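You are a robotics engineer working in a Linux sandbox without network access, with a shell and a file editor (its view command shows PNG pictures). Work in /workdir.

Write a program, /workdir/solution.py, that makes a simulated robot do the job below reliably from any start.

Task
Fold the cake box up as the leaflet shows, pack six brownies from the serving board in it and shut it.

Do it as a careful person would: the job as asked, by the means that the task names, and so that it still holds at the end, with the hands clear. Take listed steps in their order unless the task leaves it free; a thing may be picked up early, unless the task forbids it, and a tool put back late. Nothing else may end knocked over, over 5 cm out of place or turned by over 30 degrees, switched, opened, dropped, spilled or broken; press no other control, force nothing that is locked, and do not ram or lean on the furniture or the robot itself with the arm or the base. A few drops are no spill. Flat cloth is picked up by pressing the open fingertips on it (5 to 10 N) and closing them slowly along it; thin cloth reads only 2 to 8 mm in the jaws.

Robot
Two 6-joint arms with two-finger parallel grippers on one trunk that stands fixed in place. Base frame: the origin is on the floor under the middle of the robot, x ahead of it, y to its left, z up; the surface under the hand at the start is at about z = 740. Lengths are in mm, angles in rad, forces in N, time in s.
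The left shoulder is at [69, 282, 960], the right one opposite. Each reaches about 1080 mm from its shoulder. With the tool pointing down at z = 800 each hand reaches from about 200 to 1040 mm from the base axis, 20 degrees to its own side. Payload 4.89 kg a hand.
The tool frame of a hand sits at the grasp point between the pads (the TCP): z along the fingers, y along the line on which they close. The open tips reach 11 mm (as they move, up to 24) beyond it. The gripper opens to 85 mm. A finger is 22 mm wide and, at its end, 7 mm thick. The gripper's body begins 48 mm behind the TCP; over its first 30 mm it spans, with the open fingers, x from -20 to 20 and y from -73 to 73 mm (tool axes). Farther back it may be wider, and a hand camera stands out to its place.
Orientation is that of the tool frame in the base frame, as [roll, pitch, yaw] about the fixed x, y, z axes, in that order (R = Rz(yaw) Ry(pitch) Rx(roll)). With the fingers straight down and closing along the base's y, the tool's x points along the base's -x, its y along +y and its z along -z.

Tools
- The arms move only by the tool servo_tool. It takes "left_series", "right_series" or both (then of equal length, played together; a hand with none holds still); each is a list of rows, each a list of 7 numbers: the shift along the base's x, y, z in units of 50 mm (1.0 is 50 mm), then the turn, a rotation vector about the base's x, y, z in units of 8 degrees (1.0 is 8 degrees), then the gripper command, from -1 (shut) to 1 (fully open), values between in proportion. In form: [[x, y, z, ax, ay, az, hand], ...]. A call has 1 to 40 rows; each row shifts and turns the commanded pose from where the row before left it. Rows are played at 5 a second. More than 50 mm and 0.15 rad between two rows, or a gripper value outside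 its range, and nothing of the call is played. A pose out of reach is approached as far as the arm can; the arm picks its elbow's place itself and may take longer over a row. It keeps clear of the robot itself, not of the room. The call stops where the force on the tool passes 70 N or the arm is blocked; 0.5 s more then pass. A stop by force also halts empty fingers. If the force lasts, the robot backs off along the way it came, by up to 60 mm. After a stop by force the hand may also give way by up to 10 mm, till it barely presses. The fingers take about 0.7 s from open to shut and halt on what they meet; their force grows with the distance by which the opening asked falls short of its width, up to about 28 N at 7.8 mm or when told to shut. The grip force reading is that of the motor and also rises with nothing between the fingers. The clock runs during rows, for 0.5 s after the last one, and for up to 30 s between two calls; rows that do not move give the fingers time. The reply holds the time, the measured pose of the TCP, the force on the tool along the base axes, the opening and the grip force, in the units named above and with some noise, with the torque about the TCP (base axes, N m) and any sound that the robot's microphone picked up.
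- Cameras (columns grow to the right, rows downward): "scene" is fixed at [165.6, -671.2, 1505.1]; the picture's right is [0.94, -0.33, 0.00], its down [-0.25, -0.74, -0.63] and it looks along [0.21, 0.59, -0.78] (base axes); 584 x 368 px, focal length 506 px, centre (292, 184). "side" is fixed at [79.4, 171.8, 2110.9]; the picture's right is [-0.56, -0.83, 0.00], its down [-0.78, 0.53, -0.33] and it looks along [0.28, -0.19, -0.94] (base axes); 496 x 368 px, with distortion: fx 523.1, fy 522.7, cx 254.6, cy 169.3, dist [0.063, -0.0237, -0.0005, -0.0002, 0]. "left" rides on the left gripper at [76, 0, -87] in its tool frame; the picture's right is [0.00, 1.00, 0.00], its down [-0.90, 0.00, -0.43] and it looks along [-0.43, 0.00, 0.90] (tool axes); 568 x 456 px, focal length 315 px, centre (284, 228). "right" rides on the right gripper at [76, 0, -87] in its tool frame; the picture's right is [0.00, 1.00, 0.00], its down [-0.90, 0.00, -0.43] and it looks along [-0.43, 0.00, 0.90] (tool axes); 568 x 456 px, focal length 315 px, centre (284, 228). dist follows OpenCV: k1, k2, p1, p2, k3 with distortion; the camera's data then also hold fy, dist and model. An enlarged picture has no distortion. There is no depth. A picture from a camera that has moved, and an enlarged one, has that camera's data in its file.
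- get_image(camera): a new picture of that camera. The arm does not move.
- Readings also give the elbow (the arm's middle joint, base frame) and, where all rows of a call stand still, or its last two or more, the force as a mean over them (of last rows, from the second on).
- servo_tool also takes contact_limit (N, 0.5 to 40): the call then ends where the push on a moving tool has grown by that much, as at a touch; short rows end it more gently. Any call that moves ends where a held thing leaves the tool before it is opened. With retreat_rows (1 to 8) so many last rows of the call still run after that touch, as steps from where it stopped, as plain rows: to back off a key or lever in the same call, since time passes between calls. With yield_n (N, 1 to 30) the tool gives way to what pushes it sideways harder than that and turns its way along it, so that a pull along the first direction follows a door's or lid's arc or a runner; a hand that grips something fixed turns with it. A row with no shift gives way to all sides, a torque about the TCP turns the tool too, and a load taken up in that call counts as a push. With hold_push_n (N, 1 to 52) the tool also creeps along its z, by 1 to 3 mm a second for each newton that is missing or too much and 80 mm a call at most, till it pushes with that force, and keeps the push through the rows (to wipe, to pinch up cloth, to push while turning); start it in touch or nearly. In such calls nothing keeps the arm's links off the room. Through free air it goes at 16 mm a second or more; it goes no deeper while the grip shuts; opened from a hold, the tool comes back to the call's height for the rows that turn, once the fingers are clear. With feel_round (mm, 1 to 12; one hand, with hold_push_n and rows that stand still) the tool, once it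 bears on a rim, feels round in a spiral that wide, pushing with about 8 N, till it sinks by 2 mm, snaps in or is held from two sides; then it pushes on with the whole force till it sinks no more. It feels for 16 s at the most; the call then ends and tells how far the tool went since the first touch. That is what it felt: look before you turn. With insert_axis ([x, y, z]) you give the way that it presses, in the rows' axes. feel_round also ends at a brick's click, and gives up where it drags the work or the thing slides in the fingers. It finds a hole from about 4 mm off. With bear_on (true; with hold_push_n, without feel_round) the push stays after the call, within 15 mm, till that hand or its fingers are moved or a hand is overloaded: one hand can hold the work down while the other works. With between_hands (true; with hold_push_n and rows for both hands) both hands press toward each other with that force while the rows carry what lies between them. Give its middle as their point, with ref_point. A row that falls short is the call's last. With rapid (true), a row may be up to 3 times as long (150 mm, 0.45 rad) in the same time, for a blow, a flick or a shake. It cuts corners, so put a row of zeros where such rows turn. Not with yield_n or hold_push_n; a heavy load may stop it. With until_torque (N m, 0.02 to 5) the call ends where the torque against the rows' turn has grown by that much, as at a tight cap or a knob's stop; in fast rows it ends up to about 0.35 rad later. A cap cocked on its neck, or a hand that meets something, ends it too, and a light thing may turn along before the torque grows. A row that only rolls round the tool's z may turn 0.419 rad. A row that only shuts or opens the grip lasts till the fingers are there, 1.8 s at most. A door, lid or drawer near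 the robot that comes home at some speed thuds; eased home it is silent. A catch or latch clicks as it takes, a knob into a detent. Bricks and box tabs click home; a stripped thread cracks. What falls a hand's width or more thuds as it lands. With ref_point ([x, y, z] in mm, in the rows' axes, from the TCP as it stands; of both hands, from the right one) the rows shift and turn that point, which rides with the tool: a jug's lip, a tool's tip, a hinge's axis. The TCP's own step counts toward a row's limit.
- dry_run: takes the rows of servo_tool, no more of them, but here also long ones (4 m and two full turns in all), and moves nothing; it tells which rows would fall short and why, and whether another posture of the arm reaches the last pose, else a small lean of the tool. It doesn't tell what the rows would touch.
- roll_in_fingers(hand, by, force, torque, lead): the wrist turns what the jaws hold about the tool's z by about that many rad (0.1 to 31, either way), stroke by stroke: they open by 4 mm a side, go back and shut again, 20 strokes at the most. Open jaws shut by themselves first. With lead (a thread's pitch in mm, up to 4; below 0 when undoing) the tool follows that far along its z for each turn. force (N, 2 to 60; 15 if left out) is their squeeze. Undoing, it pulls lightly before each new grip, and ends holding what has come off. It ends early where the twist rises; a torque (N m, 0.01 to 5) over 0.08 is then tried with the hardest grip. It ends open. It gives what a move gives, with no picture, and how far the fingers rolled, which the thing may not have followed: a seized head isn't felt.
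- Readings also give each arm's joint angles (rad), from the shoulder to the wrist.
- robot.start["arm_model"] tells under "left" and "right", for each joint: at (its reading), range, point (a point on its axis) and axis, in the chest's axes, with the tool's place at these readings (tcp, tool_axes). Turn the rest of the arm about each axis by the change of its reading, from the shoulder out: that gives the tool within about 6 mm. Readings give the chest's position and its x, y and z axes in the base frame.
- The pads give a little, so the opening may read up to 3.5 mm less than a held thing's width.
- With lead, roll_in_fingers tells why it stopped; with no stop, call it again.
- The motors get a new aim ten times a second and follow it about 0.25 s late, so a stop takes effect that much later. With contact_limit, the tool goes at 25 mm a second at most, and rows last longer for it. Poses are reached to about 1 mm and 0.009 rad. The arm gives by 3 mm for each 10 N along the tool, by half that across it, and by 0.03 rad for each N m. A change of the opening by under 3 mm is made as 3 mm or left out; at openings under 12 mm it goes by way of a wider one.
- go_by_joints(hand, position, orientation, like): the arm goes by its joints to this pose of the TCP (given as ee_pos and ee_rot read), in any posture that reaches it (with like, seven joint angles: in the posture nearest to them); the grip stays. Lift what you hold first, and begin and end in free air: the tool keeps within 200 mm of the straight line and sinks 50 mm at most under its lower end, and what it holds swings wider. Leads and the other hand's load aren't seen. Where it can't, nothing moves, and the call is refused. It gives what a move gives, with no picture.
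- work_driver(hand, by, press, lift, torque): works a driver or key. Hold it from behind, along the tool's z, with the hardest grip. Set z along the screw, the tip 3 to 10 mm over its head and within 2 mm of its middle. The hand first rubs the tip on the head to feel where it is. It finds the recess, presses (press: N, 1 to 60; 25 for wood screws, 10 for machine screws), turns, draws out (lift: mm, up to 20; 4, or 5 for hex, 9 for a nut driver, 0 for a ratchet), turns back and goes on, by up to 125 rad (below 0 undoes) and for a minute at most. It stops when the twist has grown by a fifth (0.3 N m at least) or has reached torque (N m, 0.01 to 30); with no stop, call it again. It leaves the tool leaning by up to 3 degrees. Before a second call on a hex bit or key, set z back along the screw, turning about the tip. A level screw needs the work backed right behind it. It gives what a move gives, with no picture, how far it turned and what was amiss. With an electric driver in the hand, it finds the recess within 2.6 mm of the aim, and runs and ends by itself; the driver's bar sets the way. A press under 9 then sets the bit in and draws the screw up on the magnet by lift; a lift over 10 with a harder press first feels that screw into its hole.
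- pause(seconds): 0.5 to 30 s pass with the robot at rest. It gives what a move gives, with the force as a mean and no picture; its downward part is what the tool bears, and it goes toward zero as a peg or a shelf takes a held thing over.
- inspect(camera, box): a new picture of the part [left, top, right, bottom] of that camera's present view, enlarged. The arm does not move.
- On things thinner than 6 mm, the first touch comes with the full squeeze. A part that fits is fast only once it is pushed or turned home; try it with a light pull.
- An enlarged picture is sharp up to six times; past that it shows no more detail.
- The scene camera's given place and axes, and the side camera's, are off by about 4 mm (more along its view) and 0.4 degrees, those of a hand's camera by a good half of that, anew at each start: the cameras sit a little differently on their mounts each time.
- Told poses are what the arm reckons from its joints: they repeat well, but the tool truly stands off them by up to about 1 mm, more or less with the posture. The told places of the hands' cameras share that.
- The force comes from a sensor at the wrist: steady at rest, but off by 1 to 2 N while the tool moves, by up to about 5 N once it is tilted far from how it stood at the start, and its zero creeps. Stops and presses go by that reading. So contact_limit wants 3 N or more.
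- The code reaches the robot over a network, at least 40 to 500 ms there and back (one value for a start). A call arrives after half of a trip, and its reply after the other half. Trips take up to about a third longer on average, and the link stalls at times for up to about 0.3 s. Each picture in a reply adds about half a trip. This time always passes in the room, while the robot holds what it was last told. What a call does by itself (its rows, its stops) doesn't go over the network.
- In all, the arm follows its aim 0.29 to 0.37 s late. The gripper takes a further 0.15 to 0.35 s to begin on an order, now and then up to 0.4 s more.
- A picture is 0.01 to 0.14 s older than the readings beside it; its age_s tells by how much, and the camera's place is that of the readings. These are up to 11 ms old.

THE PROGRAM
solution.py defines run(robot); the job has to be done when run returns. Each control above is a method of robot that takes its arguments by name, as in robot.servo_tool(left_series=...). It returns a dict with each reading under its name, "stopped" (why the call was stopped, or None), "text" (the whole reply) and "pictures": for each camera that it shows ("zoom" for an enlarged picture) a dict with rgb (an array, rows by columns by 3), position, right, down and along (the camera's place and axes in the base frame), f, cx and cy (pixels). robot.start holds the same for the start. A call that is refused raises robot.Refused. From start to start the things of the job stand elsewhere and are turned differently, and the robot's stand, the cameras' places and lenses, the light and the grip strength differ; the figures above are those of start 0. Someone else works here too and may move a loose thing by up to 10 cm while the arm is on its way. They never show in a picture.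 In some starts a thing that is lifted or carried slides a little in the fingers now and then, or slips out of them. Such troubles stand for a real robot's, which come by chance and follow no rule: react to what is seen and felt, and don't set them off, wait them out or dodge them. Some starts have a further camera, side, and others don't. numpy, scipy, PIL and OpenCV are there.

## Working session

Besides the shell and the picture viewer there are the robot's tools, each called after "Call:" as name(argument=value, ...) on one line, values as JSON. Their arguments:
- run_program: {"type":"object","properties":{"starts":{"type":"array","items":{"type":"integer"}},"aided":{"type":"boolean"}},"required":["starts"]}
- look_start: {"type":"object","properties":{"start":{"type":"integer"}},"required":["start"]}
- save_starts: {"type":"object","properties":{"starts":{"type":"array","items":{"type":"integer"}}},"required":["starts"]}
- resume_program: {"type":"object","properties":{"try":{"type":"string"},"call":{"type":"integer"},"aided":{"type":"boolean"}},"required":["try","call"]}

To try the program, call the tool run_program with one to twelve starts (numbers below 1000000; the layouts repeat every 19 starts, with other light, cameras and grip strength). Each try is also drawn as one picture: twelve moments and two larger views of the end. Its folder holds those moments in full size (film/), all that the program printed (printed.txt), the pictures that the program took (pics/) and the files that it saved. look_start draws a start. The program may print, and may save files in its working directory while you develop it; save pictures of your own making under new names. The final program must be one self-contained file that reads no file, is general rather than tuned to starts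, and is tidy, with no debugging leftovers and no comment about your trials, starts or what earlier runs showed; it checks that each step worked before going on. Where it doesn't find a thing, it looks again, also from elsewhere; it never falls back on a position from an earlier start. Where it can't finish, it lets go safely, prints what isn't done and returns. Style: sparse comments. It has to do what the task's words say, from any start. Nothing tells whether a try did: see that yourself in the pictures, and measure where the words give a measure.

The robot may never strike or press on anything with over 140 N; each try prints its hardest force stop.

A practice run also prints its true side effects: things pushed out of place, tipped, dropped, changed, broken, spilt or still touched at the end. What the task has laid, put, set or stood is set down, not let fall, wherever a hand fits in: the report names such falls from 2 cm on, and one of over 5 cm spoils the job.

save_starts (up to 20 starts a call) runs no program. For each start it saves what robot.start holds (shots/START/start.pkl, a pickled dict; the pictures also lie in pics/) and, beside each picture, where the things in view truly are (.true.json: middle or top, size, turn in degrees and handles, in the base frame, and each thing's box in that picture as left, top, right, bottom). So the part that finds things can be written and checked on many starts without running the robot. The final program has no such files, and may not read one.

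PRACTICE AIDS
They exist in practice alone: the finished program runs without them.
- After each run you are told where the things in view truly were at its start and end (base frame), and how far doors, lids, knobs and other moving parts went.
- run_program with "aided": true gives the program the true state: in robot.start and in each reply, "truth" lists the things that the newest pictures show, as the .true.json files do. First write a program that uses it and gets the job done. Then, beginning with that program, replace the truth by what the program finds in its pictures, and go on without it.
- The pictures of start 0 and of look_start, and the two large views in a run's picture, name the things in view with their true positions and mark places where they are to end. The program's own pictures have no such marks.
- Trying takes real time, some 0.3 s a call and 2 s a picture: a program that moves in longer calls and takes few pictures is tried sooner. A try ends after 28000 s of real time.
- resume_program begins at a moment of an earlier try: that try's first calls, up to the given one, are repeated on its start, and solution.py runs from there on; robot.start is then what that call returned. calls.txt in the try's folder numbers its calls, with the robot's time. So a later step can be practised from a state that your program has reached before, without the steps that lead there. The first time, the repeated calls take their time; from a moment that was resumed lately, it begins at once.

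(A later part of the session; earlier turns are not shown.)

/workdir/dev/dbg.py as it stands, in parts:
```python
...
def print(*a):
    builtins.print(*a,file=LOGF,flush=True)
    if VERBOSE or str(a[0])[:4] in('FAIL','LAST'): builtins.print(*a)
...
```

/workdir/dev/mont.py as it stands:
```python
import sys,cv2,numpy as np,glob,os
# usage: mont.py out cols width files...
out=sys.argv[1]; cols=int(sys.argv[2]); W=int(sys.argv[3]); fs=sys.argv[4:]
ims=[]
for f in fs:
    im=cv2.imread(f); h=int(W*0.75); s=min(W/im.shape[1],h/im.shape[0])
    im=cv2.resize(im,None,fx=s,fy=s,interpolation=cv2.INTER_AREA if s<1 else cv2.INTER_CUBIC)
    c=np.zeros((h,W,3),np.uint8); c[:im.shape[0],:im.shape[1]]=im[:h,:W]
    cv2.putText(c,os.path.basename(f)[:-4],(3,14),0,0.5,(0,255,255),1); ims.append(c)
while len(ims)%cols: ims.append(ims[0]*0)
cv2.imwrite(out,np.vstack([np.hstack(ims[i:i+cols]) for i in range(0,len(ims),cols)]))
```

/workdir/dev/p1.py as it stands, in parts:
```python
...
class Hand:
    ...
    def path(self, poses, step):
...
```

View /tmp/ends.png

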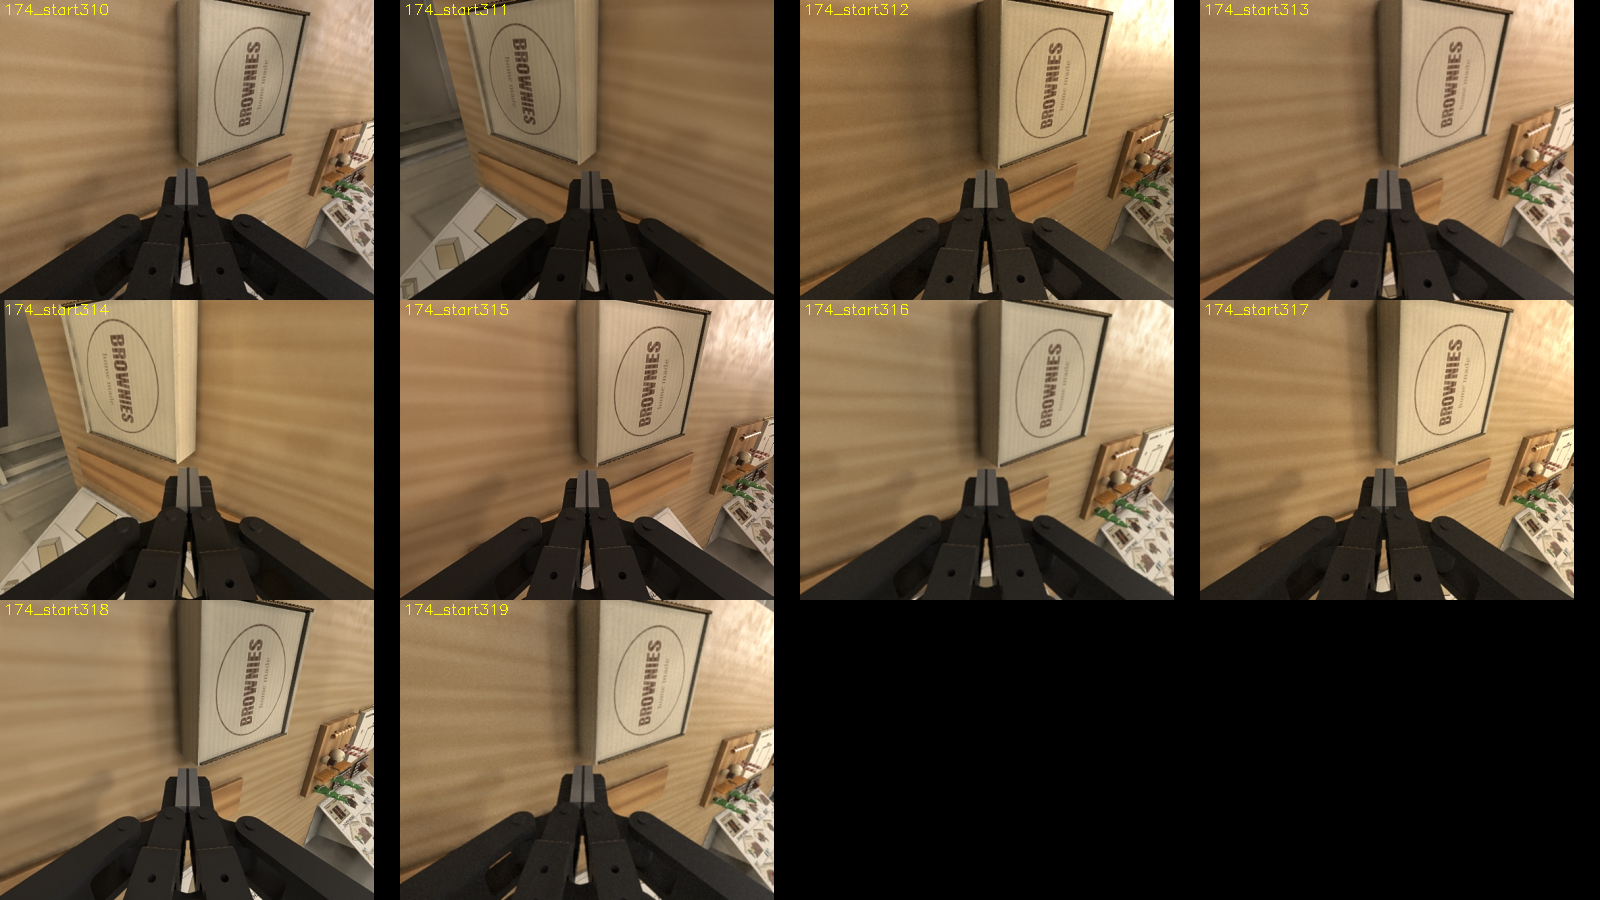

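```bash
cd /workdir && grep -n "def \|^class " solution.py
```

```text
34:class Stuck(Exception):
38:def sin(angle):
42:def cos(angle):
46:def polar(radius, angle):
50:def bearing(vector):
54:def wrap(angle, period=360):
58:def unit(vector):
62:def rotation(vector):
66:def tip_reach(opening):
70:def tip_of(pose):
74:def raised(pose, height):
78:class Frame:
81:    def __init__(self, x, y, heading, side=1):
86:    def shifted(self, dx, dy, turn=0):
89:    def squared_to(self, other, turn=0):
94:    def to_base(self, points):
97:    def from_base(self, points):
100:    def patch(self, xs, ys, z):
104:    def pose(self, at, opening=0, lean=0, toward=BACK, camera=NEAR):
110:    def grip(self, z, opening, lean):
114:    def jaws(self, one, other):
123:class Arm:
128:    def __init__(self, model, chest):
137:    def forward(self, joints):
146:    def inverse(self, joints, pose):
162:    def capsules(self, joints, opening):
180:def clearance(one, other):
192:class Hand:
195:    def __init__(self, robot, name, readings):
202:    def read(self, key):
205:    def measured(self):
208:    def joints(self):
211:    def tip(self):
214:    def wait(self):
217:    def force(self):
221:    def is_gripping(self):
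229:    def view(self):
235:    def overhang(self, view):
241:    def offset(self, shift, opening=None):
244:    def path(self, poses, step):
255:    def postures(self, path):
261:    def ease(self, poses, other=None):
273:    def move(self, *poses, **options):
278:    def play(self, *poses, step=40, rest=0, **options):
302:    def touch(self, pose):
305:    def press(self, force):
309:    def let_go(self, shift=(0, 0, 0), step=8):
314:    def release(self):
318:    def withdraw(self):
326:    def travel(self, pose, height=70):
340:class View:
346:    def __init__(self, picture, error=np.zeros(6), wood_hues=()):
368:    def place(self, error):
373:    def pixels(self, points):
378:    def points(self, pixels, z):
384:    def sample(self, image, points):
388:    def card_map(self):
394:def outline(*corners, z=CARD, sides=(1, -1)):
405:def side_outline(s):
410:def wing_outline(s):
426:def search(views, edges, frame, radius, turns):
450:def find_edges(view, frame, edges, reach):
475:def fit(views, frame, edges, calibrate=False):
483:    def misfit(values, matches, slack):
500:def firmness(edges, seen):
507:def lid_behind(view, frame):
509:    def card_beyond(turned):
516:class Brownie(Frame):
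519:    def __init__(self, x, y, heading, level, stands=False):
524:    def corners(self):
529:    def share_seen(self, view):
535:def find_brownies(view, floor=lambda point: BOARD_HEIGHT):
552:        def misfit(values, stands):
567:class FrontPlane:
570:    def __init__(self, box, x=0):
573:    def pose(self, u, z, lean=0, opening=0):
576:    def at_crease(self, wall, lean, off, opening=0):
580:    def astride(self, inner, outer):
583:    def from_outside(self, outer, opening=84, slant=130):
586:    def from_inside(self, lean, opening):
592:class LidPlane:
595:    def __init__(self, box):
599:    def point(angle, along, off):
602:    def finger(self, tip, opening=0, lean=35):
606:    def on_lid(self, angle, along, off, opening=0, lean=35):
609:    def behind(self, angle, y):
613:    def on_corner(self, gap, flap, down=26, squeeze=0, off=0):
621:class Job:
626:    def __init__(self, robot):
635:    def scene(self):
638:    def rest_pose(self, hand):
644:    def step_aside(self, hand):
647:    def look(self, hand, y, x=-5, height=210, turn=0):
656:    def locate(self, hand, edges, y=None):
672:    def lies_flat(self, view, edges):
675:    def survey(self):
700:    def calibrate(self, hand, y):
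711:    def find_board(self, views):
734:    def holding(self, x, y, toward, lean=33, level=CARD):
738:    def hold(self, hand, pose, force):
746:    def hold_and_locate(self, hand, edges, hold, force, look_at=None):
758:    def beside(self, hinge, out, camera=NEAR, level=0):
762:    def camera_side(self, hand, *places):
767:    def feel_table(self, hand, hinge, out, camera, clear):
779:    def fold_panel(self, hand, hinge, out, width, tail, times=1, camera=NEAR):
797:    def arc(at, width, angles):
802:    def fold_side(self, s):
805:        def roles(end):
810:        def ease(hand, hinge, hold):
826:    def work_place(self):
830:        def ease(box):
842:    def slide_blank(self):
847:        def ease(hand, camera):
874:    def fold_sides(self):
879:    def fold_ear(self, hand, s, end):
897:    def ear_is_in(self, view, s, end):
905:    def fold_ears(self):
922:    def lift_front_edge(self):
932:    def crease_front(self):
958:    def seat_tabs(self, plane):
970:    def roll_front(self):
993:    def fold_back_wall(self):
998:        def place(angle, gap=-4):
1004:        def at(*where):
1020:    def fold_lid(self):
1024:        def on_lid(angle):
1050:    def floor(self, point):
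1057:    def no_room(self, place, brownies):
1064:    def tries(self, place):
1069:    def plan_grip(self, brownie, others, goal):
1071:        def merit(hand, lean, turn):
1086:    def open_side(self, place):
1091:    def pick(self, hand, lean, place, brownie):
1122:    def rim_in_place(self, view):
1127:    def carry(self, hand, lean, place, z, spot):
1132:        def set_down(place, z):
1157:    def lay_flat(self, hand, lean, place, vacant):
1159:        def way(turn):
1170:    def loose_brownies(self, view):
1172:        def loose(brownie):
1179:    def seek_brownies(self):
1191:    def pack(self):
1218:    def filled(self, view, spot):
1221:    def swing_lid(self):
1238:    def bend_flap(self, gap):
1254:    def press_lid(self):
1264:    def lid_is_down(self):
1272:    def shut(self):
1285:    def is_shut(self):
1298:    def steps(self):
1309:def run(robot):
```

```bash
cd /workdir && sed -n 1,34p solution.py; sed -n 192,338p solution.py; sed -n 1048,1321p solution.py
```

```text
"""Fold the cake box as its leaflet shows, pack six brownies in it and shut it.

One hand holds the card down while the other folds. Card springs back, so each crease is
bent well past the angle at which it is to rest. Lengths are in mm, angles in degrees.
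"""
import re
from contextlib import suppress
from itertools import product

import cv2
import numpy as np
from scipy.optimize import least_squares
from scipy.spatial.transform import Rotation

TABLE = 740.0
NEAR, BACK, UP = np.eye(3)

# The blank in its own frame: x across, y toward the lid, z up from the table.
CARD = 3.0
SIDE_HINGE, SIDE_WIDTH = 81.3, 39.7
EAR_HINGE = 83.0
FRONT_HINGE, BACK_HINGE, WALL = -86.5, 86.6, 39.0
WING_HINGE, WING_WIDTH = 77.0, 31.5
LID_LENGTH, FLAP_WIDTH = 163.2, 30.2
FLAP_HINGE = BACK_HINGE + WALL + LID_LENGTH

BROWNIE, BROWNIE_HEIGHT = 38.0, 22.0
BOARD_LENGTH, BOARD_WIDTH, BOARD_HEIGHT = 440.0, 75.0, 8.0

# Half the breadth of a fingertip, measured across the line on which the fingers close.
FINGER = 11.0


class Stuck(Exception):
class Hand:
    """One hand, moved through poses (TCP, tool axes, opening)."""

    def __init__(self, robot, name, readings):
        self.robot, self.name, self.readings = robot, name, readings
        self.arm = Arm(readings["arm_model"][name], readings["chest position"])
        self.aim = (*self.measured(), self.read("gripper_width").clip(0, 85))
        self.other, self.clicks = None, 0
        self.camera_error, self.wood_hues = np.zeros(6), []

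    def read(self, key):
        return np.array(self.readings[f"{self.name}_{key}"], float)

    def measured(self):
        return self.read("ee_pos"), Rotation.from_euler("xyz", self.read("ee_rot")).as_matrix()

    def joints(self):
        return self.read("joint angles")[Arm.JOINTS]

    def tip(self):
        return tip_of((*self.measured(), self.aim[2]))

    def wait(self):
        self.readings.update(self.robot.pause(seconds=0.6))

    def force(self):
        self.wait()
        return self.read("mean force")

    def is_gripping(self):
        """The fingers bear on something, however lightly."""
        forces = []
        for _ in range(5):
            self.wait()
            forces.append(self.read("grasp_force"))
        return np.mean(forces) > 0.45

    def view(self):
        self.readings.update(self.robot.get_image(camera=self.name))
        view = View(self.readings["pictures"][self.name], self.camera_error, self.wood_hues)
        self.wood_hues = view.wood_hues
        return view

    def overhang(self, view):
        """How far along the fingers a held brownie's face toward the camera is seen to reach."""
        tcp, tool = self.measured()
        face = [[(BROWNIE / 2 - 1, y, z) for y in range(-8, 9, 4)] for z in np.arange(12, 55, 0.5)]
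        return 12 + 0.5 * np.cumprod(view.sample(view.dark, tcp + face @ tool.T).mean(1) > 0.5).sum()

    def offset(self, shift, opening=None):
        return self.aim[0] + shift, self.aim[1], self.aim[2] if opening is None else opening

    def path(self, poses, step):
        path = [self.aim]
        for tcp, tool, opening in poses:
            tcp0, tool0, opening0 = path[-1]
            turn = Rotation.from_matrix(tool @ tool0.T).as_rotvec()
            count = int(np.ceil(max(np.linalg.norm(tcp - tcp0) / step, np.linalg.norm(turn) / 0.13, 0.5)))
            for k in np.arange(1, count + 1) / count:
                path.append((tcp0 + k * (tcp - tcp0), rotation(k * turn) @ tool0,
                             opening0 + k * (opening - opening0)))
        return path[1:]

    def postures(self, path):
        joints = self.joints()
        for pose in path:
            joints, margin = self.arm.inverse(joints, pose)
            yield margin, self.arm.capsules(joints, pose[2])

    def ease(self, poses, other=None):
        """How well the arm goes through the poses, with the other hand where it is or at `other`.

        Below 0 it meets a joint's limit or the other arm; at 1 it has room to spare.
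        """
        *_, (limit, obstacle) = self.other.postures(self.other.path([other or self.other.aim], 60))
        postures = list(self.postures(self.path(poses, 40)))
        if other:
            postures = postures[len(self.path(poses[:1], 40)) - 1:]
        return min(1, limit / 0.4 if other else 1,
                   *(min(margin / 0.4, clearance(shape, obstacle) / 20) for margin, shape in postures))

    def move(self, *poses, **options):
        if self.ease(poses) < 0:
            raise Stuck(f"the {self.name} arm has no room for a move")
        return self.play(*poses, **options)

    def play(self, *poses, step=40, rest=0, **options):
        """Go through the poses, `step` mm a row. Tells whether a touch ended the move."""
        path = self.path(poses, step)
        path += path[-1:] * rest
        while path:
            rows = [[*(b[0] - a[0]) / 50, *Rotation.from_matrix(b[1] @ a[1].T).as_rotvec(degrees=True) / 8,
                     np.clip(b[2] / 42.5 - 1, -1, 1)] for a, b in zip([self.aim] + path, path[:40])]
            reply = self.robot.servo_tool(**{self.name + "_series": np.array(rows).tolist()}, **options)
            self.readings.update(reply)
            self.clicks += "".join(re.findall(r"heard:.*", reply["text"])).count("click")
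            if not reply["stopped"]:
                self.aim, path = path[len(rows) - 1], path[len(rows):]
                continue
            row = re.search(r"row (\d+)", reply["stopped"])
            done = min(int(row[1]), len(rows)) if row else len(rows)
            self.aim = (*self.measured(), path[done - 1][2])
            if "left the tool" in reply["stopped"]:
                path = self.path(path[done:], max(step, 5))
            elif "contact_limit" in options:
                return True
            else:
                raise Stuck(f"the {self.name} hand was stopped: {reply['stopped']}")
        return False

    def touch(self, pose):
        return self.move(pose, step=1.5, contact_limit=3)

    def press(self, force):
        self.move(self.aim, rest=5, hold_push_n=force, bear_on=True, insert_axis=[0, 0, -1])
        self.aim = (*self.measured(), self.aim[2])

    def let_go(self, shift=(0, 0, 0), step=8):
        """End a press. Its aim lay deeper than the hand, so the aim is taken anew in free air."""
        self.move(self.offset(UP * 30), self.offset(UP * 36 + shift), step=step, rest=3)
        self.aim = (*self.measured(), self.aim[2])

    def release(self):
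        self.move(self.offset(0, 46), rest=3)
        self.move(self.offset(UP * 70), step=20)

    def withdraw(self):
        """Set down a brownie, if one is held, let go and rise."""
        self.aim = (*self.measured(), self.aim[2])
        if BROWNIE - 3.5 < self.aim[2] < BROWNIE:
            self.play(self.offset(UP * (TABLE + 3 - self.tip()[2])), step=3, contact_limit=4)
        self.play(self.offset(0, min(85, self.aim[2] + 12)), rest=3)
        self.play(self.offset(UP * max(0, TABLE + 220 - self.tip()[2])), step=10)

    def travel(self, pose, height=70):
        """Go to a pose, round the other hand and with the fingertips at least `height` up on the way."""
        ends = [raised(end, max(0, TABLE + height - tip_of(end)[2])) for end in (self.aim, pose)]
        ways = [[*ends, pose]]
        if self.ease(ways[0]) < 0.6:
            away = unit(((ends[0][0] + ends[1][0]) / 2 - self.other.aim[0]) * (1, 1, 0))
            ways += [[ends[0], *((end[0] + shift, *end[1:]) for end in ends), ends[1], pose]
                     for shift in (away * 50, away * 100)]
        self.move(*max(ways, key=lambda way: self.ease(way) - len(way) / 50), rest=1)


# ---------------------------------------------------------------- vision

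        front.move(self.box.pose([0, 40, 130]), step=20)

    def floor(self, point):
        """The level of what lies under a point."""
        if (np.abs(self.box.from_base(point)[:2]) < SIDE_HINGE).all():
            return CARD
        on_board = (np.abs(self.board.from_base(point)[:2]) < (BOARD_WIDTH / 2, BOARD_LENGTH / 2)).all()
        return BOARD_HEIGHT if on_board else 0

    def no_room(self, place, brownies):
        """A wall or another brownie is where the open fingers would go."""
        fingers = place.patch((-FINGER, FINGER), np.r_[-42:-25:4, 26:43:4], 0)
        walls = np.abs(np.abs(self.box.from_base(fingers)[..., :2]).max(2) - SIDE_HINGE)
        return walls.min() < 4 or any(
            np.abs(other.from_base(fingers[1:-1])[..., :2]).max(2).min() < BROWNIE / 2 for other in brownies)

    def tries(self, place):
        """How often a brownie was gripped here by the same two faces, which may have given a little."""
        return sum(np.linalg.norm(place.origin - other.origin) < 20
                   and abs(wrap(place.heading - other.heading, 180)) < 45 for other in self.grips)

    def plan_grip(self, brownie, others, goal):
        """The hand, its lean and the brownie's frame, turned so that the fingers close along its y."""
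        def merit(hand, lean, turn):
            place = brownie.squared_to(self.box, turn)
            poses = [place.grip(90, 52, lean), place.grip(10, 52, lean)]
            if brownie.stands:
                # Its top faces away from the wall it fell off, and ends up if it faces the camera.
                cost = 5 * abs(place.axes[:, 1] @ brownie.axes[:, 0]) - 0.3 * self.open_side(place)
            else:
                poses.append(goal.grip(70, 46, lean))
                cost = abs(turn) / 100 + 2 * self.no_room(place, others) + 1.5 * self.tries(place)
            return hand.ease(poses, self.rest_pose(hand.other)) - lean / 100 - cost

        hand, lean, turn = max(product((self.front, self.rear), (0, 16), (0, 90, -90, 180)),
                               key=lambda plan: merit(*plan))
        return hand, lean, brownie.squared_to(self.box, turn)

    def open_side(self, place):
        """1 if the place's x points away from the nearest wall, else -1."""
        local = [self.box.from_base(place.to_base(NEAR * x))[:2] for x in (-1, 1)]
        return 2 * np.abs(np.abs(local).max(1) - SIDE_HINGE).argmax() - 1

    def pick(self, hand, lean, place, brownie):
        """Grip the brownie. Returns the grip's place and its height, or None."""
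        over = place.grip(90, 52, lean)
        inward = unit((hand.arm.points[0] - over[0]) * (1, 1, 0))
        hand.travel((over[0] + inward * 80 + UP * 80, *over[1:]), self.headroom)
        hand.move(over, rest=2)
        view = hand.view()
        seen = [other for other in find_brownies(view, self.floor)
                if other.stands == brownie.stands and np.linalg.norm(other.origin - brownie.origin) < 30]
        if seen:
            place, brownie = seen[0].squared_to(place), seen[0]
        elif not brownie.share_seen(view) > 0.9:
            return None
        if brownie.stands:
            place = place.shifted(4 * self.open_side(place), 0)
        depth, opening = brownie.size[2] - 17, BROWNIE - 1.5 - 0.6 * min(3, self.tries(place))
        z = brownie.level + depth
        self.grips.append(place)
        hand.move(place.grip(max(z + 30, 50), 52, lean))
        if hand.move(place.grip(z, 52, lean), step=4, contact_limit=4):
            if hand.tip()[2] > TABLE + BOARD_HEIGHT + 7:
                hand.move(hand.offset(UP * 40))
                return None
            z = BOARD_HEIGHT + depth
        # Cake dents easily: close in small steps, to just under its width.
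        hand.move(*(place.grip(z, opening + gap, lean) for gap in (9.6, 6.4, 3.2, 0)), rest=4)
        if hand.is_gripping():
            return place, z
        hand.release()
        return None

    def rim_in_place(self, view):
        """The front wall's top edge shows wherever the picture's border and the fingers allow."""
        in_view = view.sample(view.light, self.box.to_base([FRONT_RIM[:, :3]])) > view.wood_light - 1
        return find_edges(view, self.box, FRONT_RIM, 4)[0].sum() >= 0.4 * in_view.sum()

    def carry(self, hand, lean, place, z, spot):
        """Tells whether the held brownie got to its spot.

        It goes back if it slides so low that it would catch the wall, or if the spot is gone or blocked.
        """
        def set_down(place, z):
            hand.move(place.grip(z + 0.3, opening, lean), step=3, rest=2, contact_limit=4)
            return hand.tip()[2] < TABLE + z + 15

        opening, goal, seat = hand.aim[2], self.box.shifted(*spot), hand.overhang(hand.view())
        way = [place, goal]
        if self.floor(place.origin) != CARD:
            # In over a side wall, clear of the lid and of the brownies packed before.
            way.insert(1, self.box.shifted(np.sign(self.box.from_base(place.origin)[0]) * 140, spot[1]))
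        way = [frame.grip(53, opening, lean) for frame in way]
        for stop, pose in enumerate(way):
            hand.move(pose, step=20, rest=1)
            view = hand.view()
            slide = hand.overhang(view) - seat
            if not -8 < slide < 20 and not hand.is_gripping():
                return False
            if 4 < slide < 20:
                break
        arrived = pose is way[-1] and self.rim_in_place(view) and set_down(goal, CARD + 5)
        if not arrived:
            hand.move(*way[stop::-1], step=20, rest=1)
            set_down(place, z)
        hand.release()
        return arrived

    def lay_flat(self, hand, lean, place, vacant):
        """Set the held brownie on the board, turned so far that it settles on its broad face."""
        def way(turn):
            goal = Frame(*vacant.origin[:2], self.board.heading + turn, self.board.side)
            return [place.grip(69, opening, lean), goal.grip(69, opening, lean),
                    *(goal.pose([0, 0, z], opening, lean - 55, NEAR) for z in (69, 20))]

        opening = hand.aim[2]
        *above, down = max(map(way, (90, -90)), key=hand.ease)
        hand.move(*above, step=20)
        hand.move(down, step=3, contact_limit=3)
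        hand.release()

    def loose_brownies(self, view):
        """The brownies in a view that are neither packed nor among other people's things."""
        def loose(brownie):
            x, y, _ = self.board.from_base(brownie.origin)
            gap = np.linalg.norm(self.box.from_base(brownie.origin)[:2] - np.array(self.SPOTS), axis=1).min()
            return abs(y) < BOARD_LENGTH / 2 + 110 and x > -130 and (gap > 9 or brownie.stands)

        return list(filter(loose, find_brownies(view, self.floor)))

    def seek_brownies(self):
        middle = self.box.from_base(self.board.origin)[1]
        over_board = [(-135, middle + shift) for shift in (0, -150, 150)]
        for x, y in (*over_board, (30, -150), (130, 50), (30, 200)):
            hand = max((self.front, self.rear),
                       key=lambda hand: hand.ease([self.box.pose([x, y, 170])], self.rest_pose(hand.other)))
            self.step_aside(hand.other)
            found = self.loose_brownies(self.look(hand, y, x))
            if found:
                return [brownie for brownie in found if brownie.level != CARD] or found
        raise Stuck("no more brownies are to be seen")

    def pack(self):
        hand, waiting, vacant, misses = self.front, [], self.board, 0
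        for attempt in range(24):
            view = self.locate(hand, RIM, (0, -30, 30)[misses % 3])
            strays = [brownie for brownie in self.loose_brownies(view) if brownie.level == CARD][:1]
            free = [spot for spot in self.SPOTS if not self.filled(view, spot) or any(
                np.linalg.norm(self.box.from_base(stray.origin)[:2] - spot) < 30 for stray in strays)]
            if not free:
                return
            waiting = waiting or strays or self.seek_brownies()
            waiting.sort(key=lambda brownie: self.box.from_base(brownie.origin)[1])
            brownie = (strays or waiting)[0]
            waiting = [other for other in waiting if other is not brownie]
            if brownie.level == BOARD_HEIGHT:
                vacant = brownie
            hand, lean, place = self.plan_grip(brownie, waiting + find_brownies(view, self.floor),
                                               self.box.shifted(*free[0]))
            self.step_aside(hand.other)
            misses = max(0, attempt + len(free) - len(self.SPOTS))
            held = self.pick(hand, lean, place, brownie)
            if held and brownie.stands:
                self.lay_flat(hand, lean, held[0], vacant)
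            elif held and self.carry(hand, lean, *held, free[0]):
                continue
            waiting = []
        raise Stuck("not all brownies could be packed")

    def filled(self, view, spot):
        return Brownie(*self.box.to_base([*spot, 0])[:2], self.box.heading, CARD).share_seen(view) > 0.5

    def swing_lid(self):
        """The rear hand swings the lid over till it stands ajar, while the front hand holds the box."""
        front, rear = self.front, self.rear
        self.hold_and_locate(front, RIM, (0, -77, -BACK, 42, 46), 25, look_at=60)
        lid = LidPlane(self.box)
        rear.travel(lid.finger((312, 40)), self.headroom)
        rear.move(*(lid.finger(polar(185, a) + (BACK_HINGE + 8 * a / 90, CARD / 2))
                    for a in range(10, 91, 4)), step=12)
        rear.move(*(lid.on_lid(a, 190 - a / 2, 8) for a in range(94, 123, 4)), step=8)
        rear.move(lid.on_lid(128, 120, 7, 20), lid.on_lid(134, 105, 6, 45), lid.on_lid(140, 88, 4, 70),
                  lid.on_lid(146, 72, 3, 82), lid.on_lid(149, 60, 2, 82), step=5)
        way_out = ((0, 0, 30), (0, -30, 38), (0, -60, 86))
        front.move(*(front.offset(self.box.axes @ shift) for shift in way_out), step=8)
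        front.move(front.aim, rest=2)
        front.aim = (*front.measured(), 0)
        rear.move(lid.behind(156, 95), lid.behind(158, 87), step=3)

    def bend_flap(self, gap):
        """Tells whether the flap is bent in. It may evade the finger, or its edge may jam the jaws."""
        hand, lid = self.front, LidPlane(self.box)
        hand.move(lid.on_corner(22, 35, off=50), lid.on_corner(22, 35, off=10), rest=2)
        idle = hand.force()
        hand.move(lid.on_corner(gap + 2, 35), lid.on_corner(gap + 1, 50), step=3)
        for stage in ((gap, 65, 26, 1), (gap, 80, 26, 2), (gap - 1, 100, 22, 4)):
            hand.move(lid.on_corner(*stage), step=2, rest=2)
        push = (idle - hand.force()) @ self.box.axes[:, 1]
        if push > 1.5 and hand.read("gripper_width") < hand.aim[2] + 5:
            return True
        # Open wide, or the finger would hook the flap on its way up.
        hand.move(hand.offset(0, 85), rest=4)
        hand.move(hand.offset(UP * 45), step=10)
        return False

    def press_lid(self):
        hand, lid = self.front, LidPlane(self.box)
        # The flap has to be well down inside the front wall before the finger lets it spring back.
        for stage in ((13, 103, 18, 5), (9, 103, 18, 5), (6.5, 97, 12, 5)):
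            hand.move(lid.on_corner(*stage), step=2, rest=2)
        hand.move(lid.on_lid(176, 133, 1.5, 60, -5), step=1.5, rest=2)
        hand.move(lid.on_lid(180, 133, -0.5, 60, -5), step=2, rest=2)
        hand.move(hand.offset(UP * 42), step=4)
        hand.move(hand.offset(UP * 45), step=10)

    def lid_is_down(self):
        """From low in front, no brownie shows under the flap."""
        high, low = (self.box.pose([0, -140, z], 0, 42, -BACK) for z in (130, 70))
        self.front.move(high, low, rest=2)
        view = self.front.view()
        self.front.move(high)
        return not any(self.filled(view, spot) for spot in self.SPOTS)

    def shut(self):
        self.swing_lid()
        for gap in (19, 18, 17, 16, 15):
            if self.bend_flap(gap):
                self.press_lid()
                if self.lid_is_down():
                    break
        self.rear.move(LidPlane(self.box).behind(158, 100), step=6)
        self.rear.move(self.rear.offset(UP * 80), step=6)
        self.step_aside(self.rear)
        if not self.is_shut():
            raise Stuck("the lid did not stay shut")

    def is_shut(self):
        """No brownie shows from above, and from behind the lid is seen to end short of the front wall."""
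        view = self.look(self.front, 0)
        if any(self.filled(view, spot) for spot in self.SPOTS):
            return False
        self.step_aside(self.front)
        self.rear.travel(self.box.pose([-40, 150, 110], 0, 35), self.headroom)
        view = self.rear.view()
        self.step_aside(self.rear)
        lines = self.box.patch(np.arange(-70, 71, 4), np.arange(-92, -65), 43)
        profile = np.median(np.log(view.sample(view.rgb, lines)), 1)
        return np.abs(profile[3:] - profile[:-3]).max() > 0.18

    def steps(self):
        return [("finding the things", self.survey),
                ("folding the sides", self.fold_sides),
                ("folding the ears", self.fold_ears),
                ("rolling the front wall", self.roll_front),
                ("folding the back wall", self.fold_back_wall),
                ("folding the lid's wings and flap", self.fold_lid),
                ("packing the brownies", self.pack),
                ("shutting the box", self.shut)]


def run(robot):
    job = Job(robot)
    steps = job.steps()
    for done, (_, step) in enumerate(steps):
        try:
            step()
        except (Stuck, robot.Refused) as trouble:
            for hand in job.hands:
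                with suppress(Stuck, robot.Refused):
                    hand.withdraw()
            print(f"Stopped, as {trouble}. Not done: {', '.join(name for name, _ in steps[done:])}.")
            return
    print("The box is folded, packed with six brownies and shut.")
```

```bash
cd /workdir && sed -n 270,400p runs/174_start310/calls.txt | cut -c1-150
```

```text
270 708.6 s get_image
271 710.1 s servo_tool
272 710.3 s get_image
273 712.4 s servo_tool
274 712.5 s get_image
275 715.0 s servo_tool
276 715.2 s get_image
277 719.5 s servo_tool
278 721.8 s servo_tool
279 723.4 s servo_tool
280 725.6 s servo_tool
281 725.8 s get_image
282 727.9 s servo_tool
283 730.2 s servo_tool
284 732.0 s servo_tool
285 732.1 s get_image
286 733.5 s servo_tool
287 736.3 s servo_tool
288 738.8 s servo_tool
289 740.0 s pause
290 741.3 s pause
291 742.5 s pause
292 743.9 s pause
293 745.1 s pause
294 745.3 s get_image
295 747.0 s servo_tool
296 747.1 s get_image
297 748.9 s servo_tool
298 749.0 s get_image
299 751.8 s servo_tool
300 751.9 s get_image
301 753.3 s pause
302 754.5 s pause
303 755.8 s pause
304 757.1 s pause
305 758.4 s pause
306 760.6 s servo_tool
307 760.8 s get_image
308 762.6 s servo_tool
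309 764.9 s servo_tool
310 765.0 s get_image
311 767.2 s servo_tool
312 769.0 s servo_tool
313 770.9 s servo_tool
314 771.1 s get_image
315 772.4 s servo_tool
316 775.3 s servo_tool
317 778.7 s servo_tool
318 779.9 s pause
319 781.2 s pause
320 782.5 s pause
321 783.7 s pause
322 784.9 s pause
323 785.1 s get_image
324 786.8 s servo_tool
325 787.0 s get_image
326 788.7 s servo_tool
327 788.9 s get_image
328 792.0 s servo_tool
329 792.1 s get_image
330 796.4 s servo_tool
331 798.4 s servo_tool
332 800.0 s servo_tool
333 803.0 s servo_tool
334 803.1 s get_image
335 805.3 s servo_tool
336 807.5 s servo_tool
337 809.3 s servo_tool
338 809.5 s get_image
339 810.9 s servo_tool
340 813.7 s servo_tool
341 816.3 s servo_tool
342 817.6 s pause
343 818.8 s pause
344 820.1 s pause
345 821.3 s pause
346 822.6 s pause
347 822.7 s get_image
348 824.3 s servo_tool
349 824.4 s get_image
350 826.7 s servo_tool
351 826.9 s get_image
352 829.5 s servo_tool
353 829.6 s get_image
354 833.9 s servo_tool
355 835.9 s servo_tool
356 837.5 s servo_tool
357 839.8 s servo_tool
358 840.0 s get_image
359 842.2 s servo_tool
360 844.6 s servo_tool
361 846.5 s servo_tool
362 846.7 s get_image
363 848.0 s servo_tool
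364 850.8 s servo_tool
365 853.1 s servo_tool
366 854.4 s pause
367 855.7 s pause
368 857.0 s pause
369 858.3 s pause
370 859.5 s pause
371 859.7 s get_image
372 861.4 s servo_tool
373 861.6 s get_image
374 864.5 s servo_tool
375 864.6 s get_image
376 866.7 s servo_tool
377 866.9 s get_image
378 871.2 s servo_tool
379 873.2 s servo_tool
380 874.9 s servo_tool
381 877.2 s servo_tool
382 877.4 s get_image
383 879.3 s servo_tool
384 881.9 s servo_tool
385 884.7 s servo_tool
386 887.2 s servo_tool
387 889.2 s servo_tool
388 892.2 s servo_tool
389 892.4 s get_image
390 896.0 s servo_tool
391 904.8 s servo_tool
392 906.4 s servo_tool
393 910.4 s servo_tool
394 916.6 s servo_tool
395 920.7 s servo_tool
396 922.1 s servo_tool
397 923.5 s servo_tool
398 926.3 s servo_tool
399 927.6 s pause
400 930.4 s servo_tool
```

```bash
cd /workdir && ls runs/174_start310/pics/*.png | xargs -n1 basename | sed -n '30,75p' | tr '\n' ' '; python - <<'E'
import re
L=[l.split() for l in open('runs/174_start310/calls.txt')]
g=[int(l[0]) for l in L if l and l[-1]=='get_image']
import glob,os
P=sorted(glob.glob('runs/174_start310/pics/*.png'))
P=[os.path.basename(p) for p in P if not os.path.basename(p).startswith('000')]
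print(len(g),len(P))
print([(a,b) for a,b in zip(g[::-1],P[::-1]) if 270<a<335][::-1])
E
```

```text
294_left.png 296_left.png 298_left.png 303_left.png 307_left.png 317_left.png 319_left.png 321_left.png 323_left.png 328_left.png 332_left.png 342_left.png 344_left.png 346_left.png 348_left.png 355_left.png 358_left.png 362_left.png 372_left.png 374_left.png 376_left.png 378_left.png 383_left.png 387_left.png 397_left.png 399_left.png 401_left.png 403_left.png 408_left.png 412_left.png 421_left.png 423_left.png 425_left.png 428_left.png 433_left.png 440_right.png 465_left.png 472_left.png 475_right.png 64 64
[(272, '319_left.png'), (274, '321_left.png'), (276, '323_left.png'), (281, '328_left.png'), (285, '332_left.png'), (294, '342_left.png'), (296, '344_left.png'), (298, '346_left.png'), (300, '348_left.png'), (307, '355_left.png'), (310, '358_left.png'), (314, '362_left.png'), (323, '372_left.png'), (325, '374_left.png'), (327, '376_left.png'), (329, '378_left.png'), (334, '383_left.png')]
```

```bash
cd /workdir && python dev/mont.py /tmp/m.png 4 420 $(for n in 332 342 344 346 348 355 358 362; do echo runs/174_start310/pics/${n}_left.png; done)
```

```text
(no output)
```

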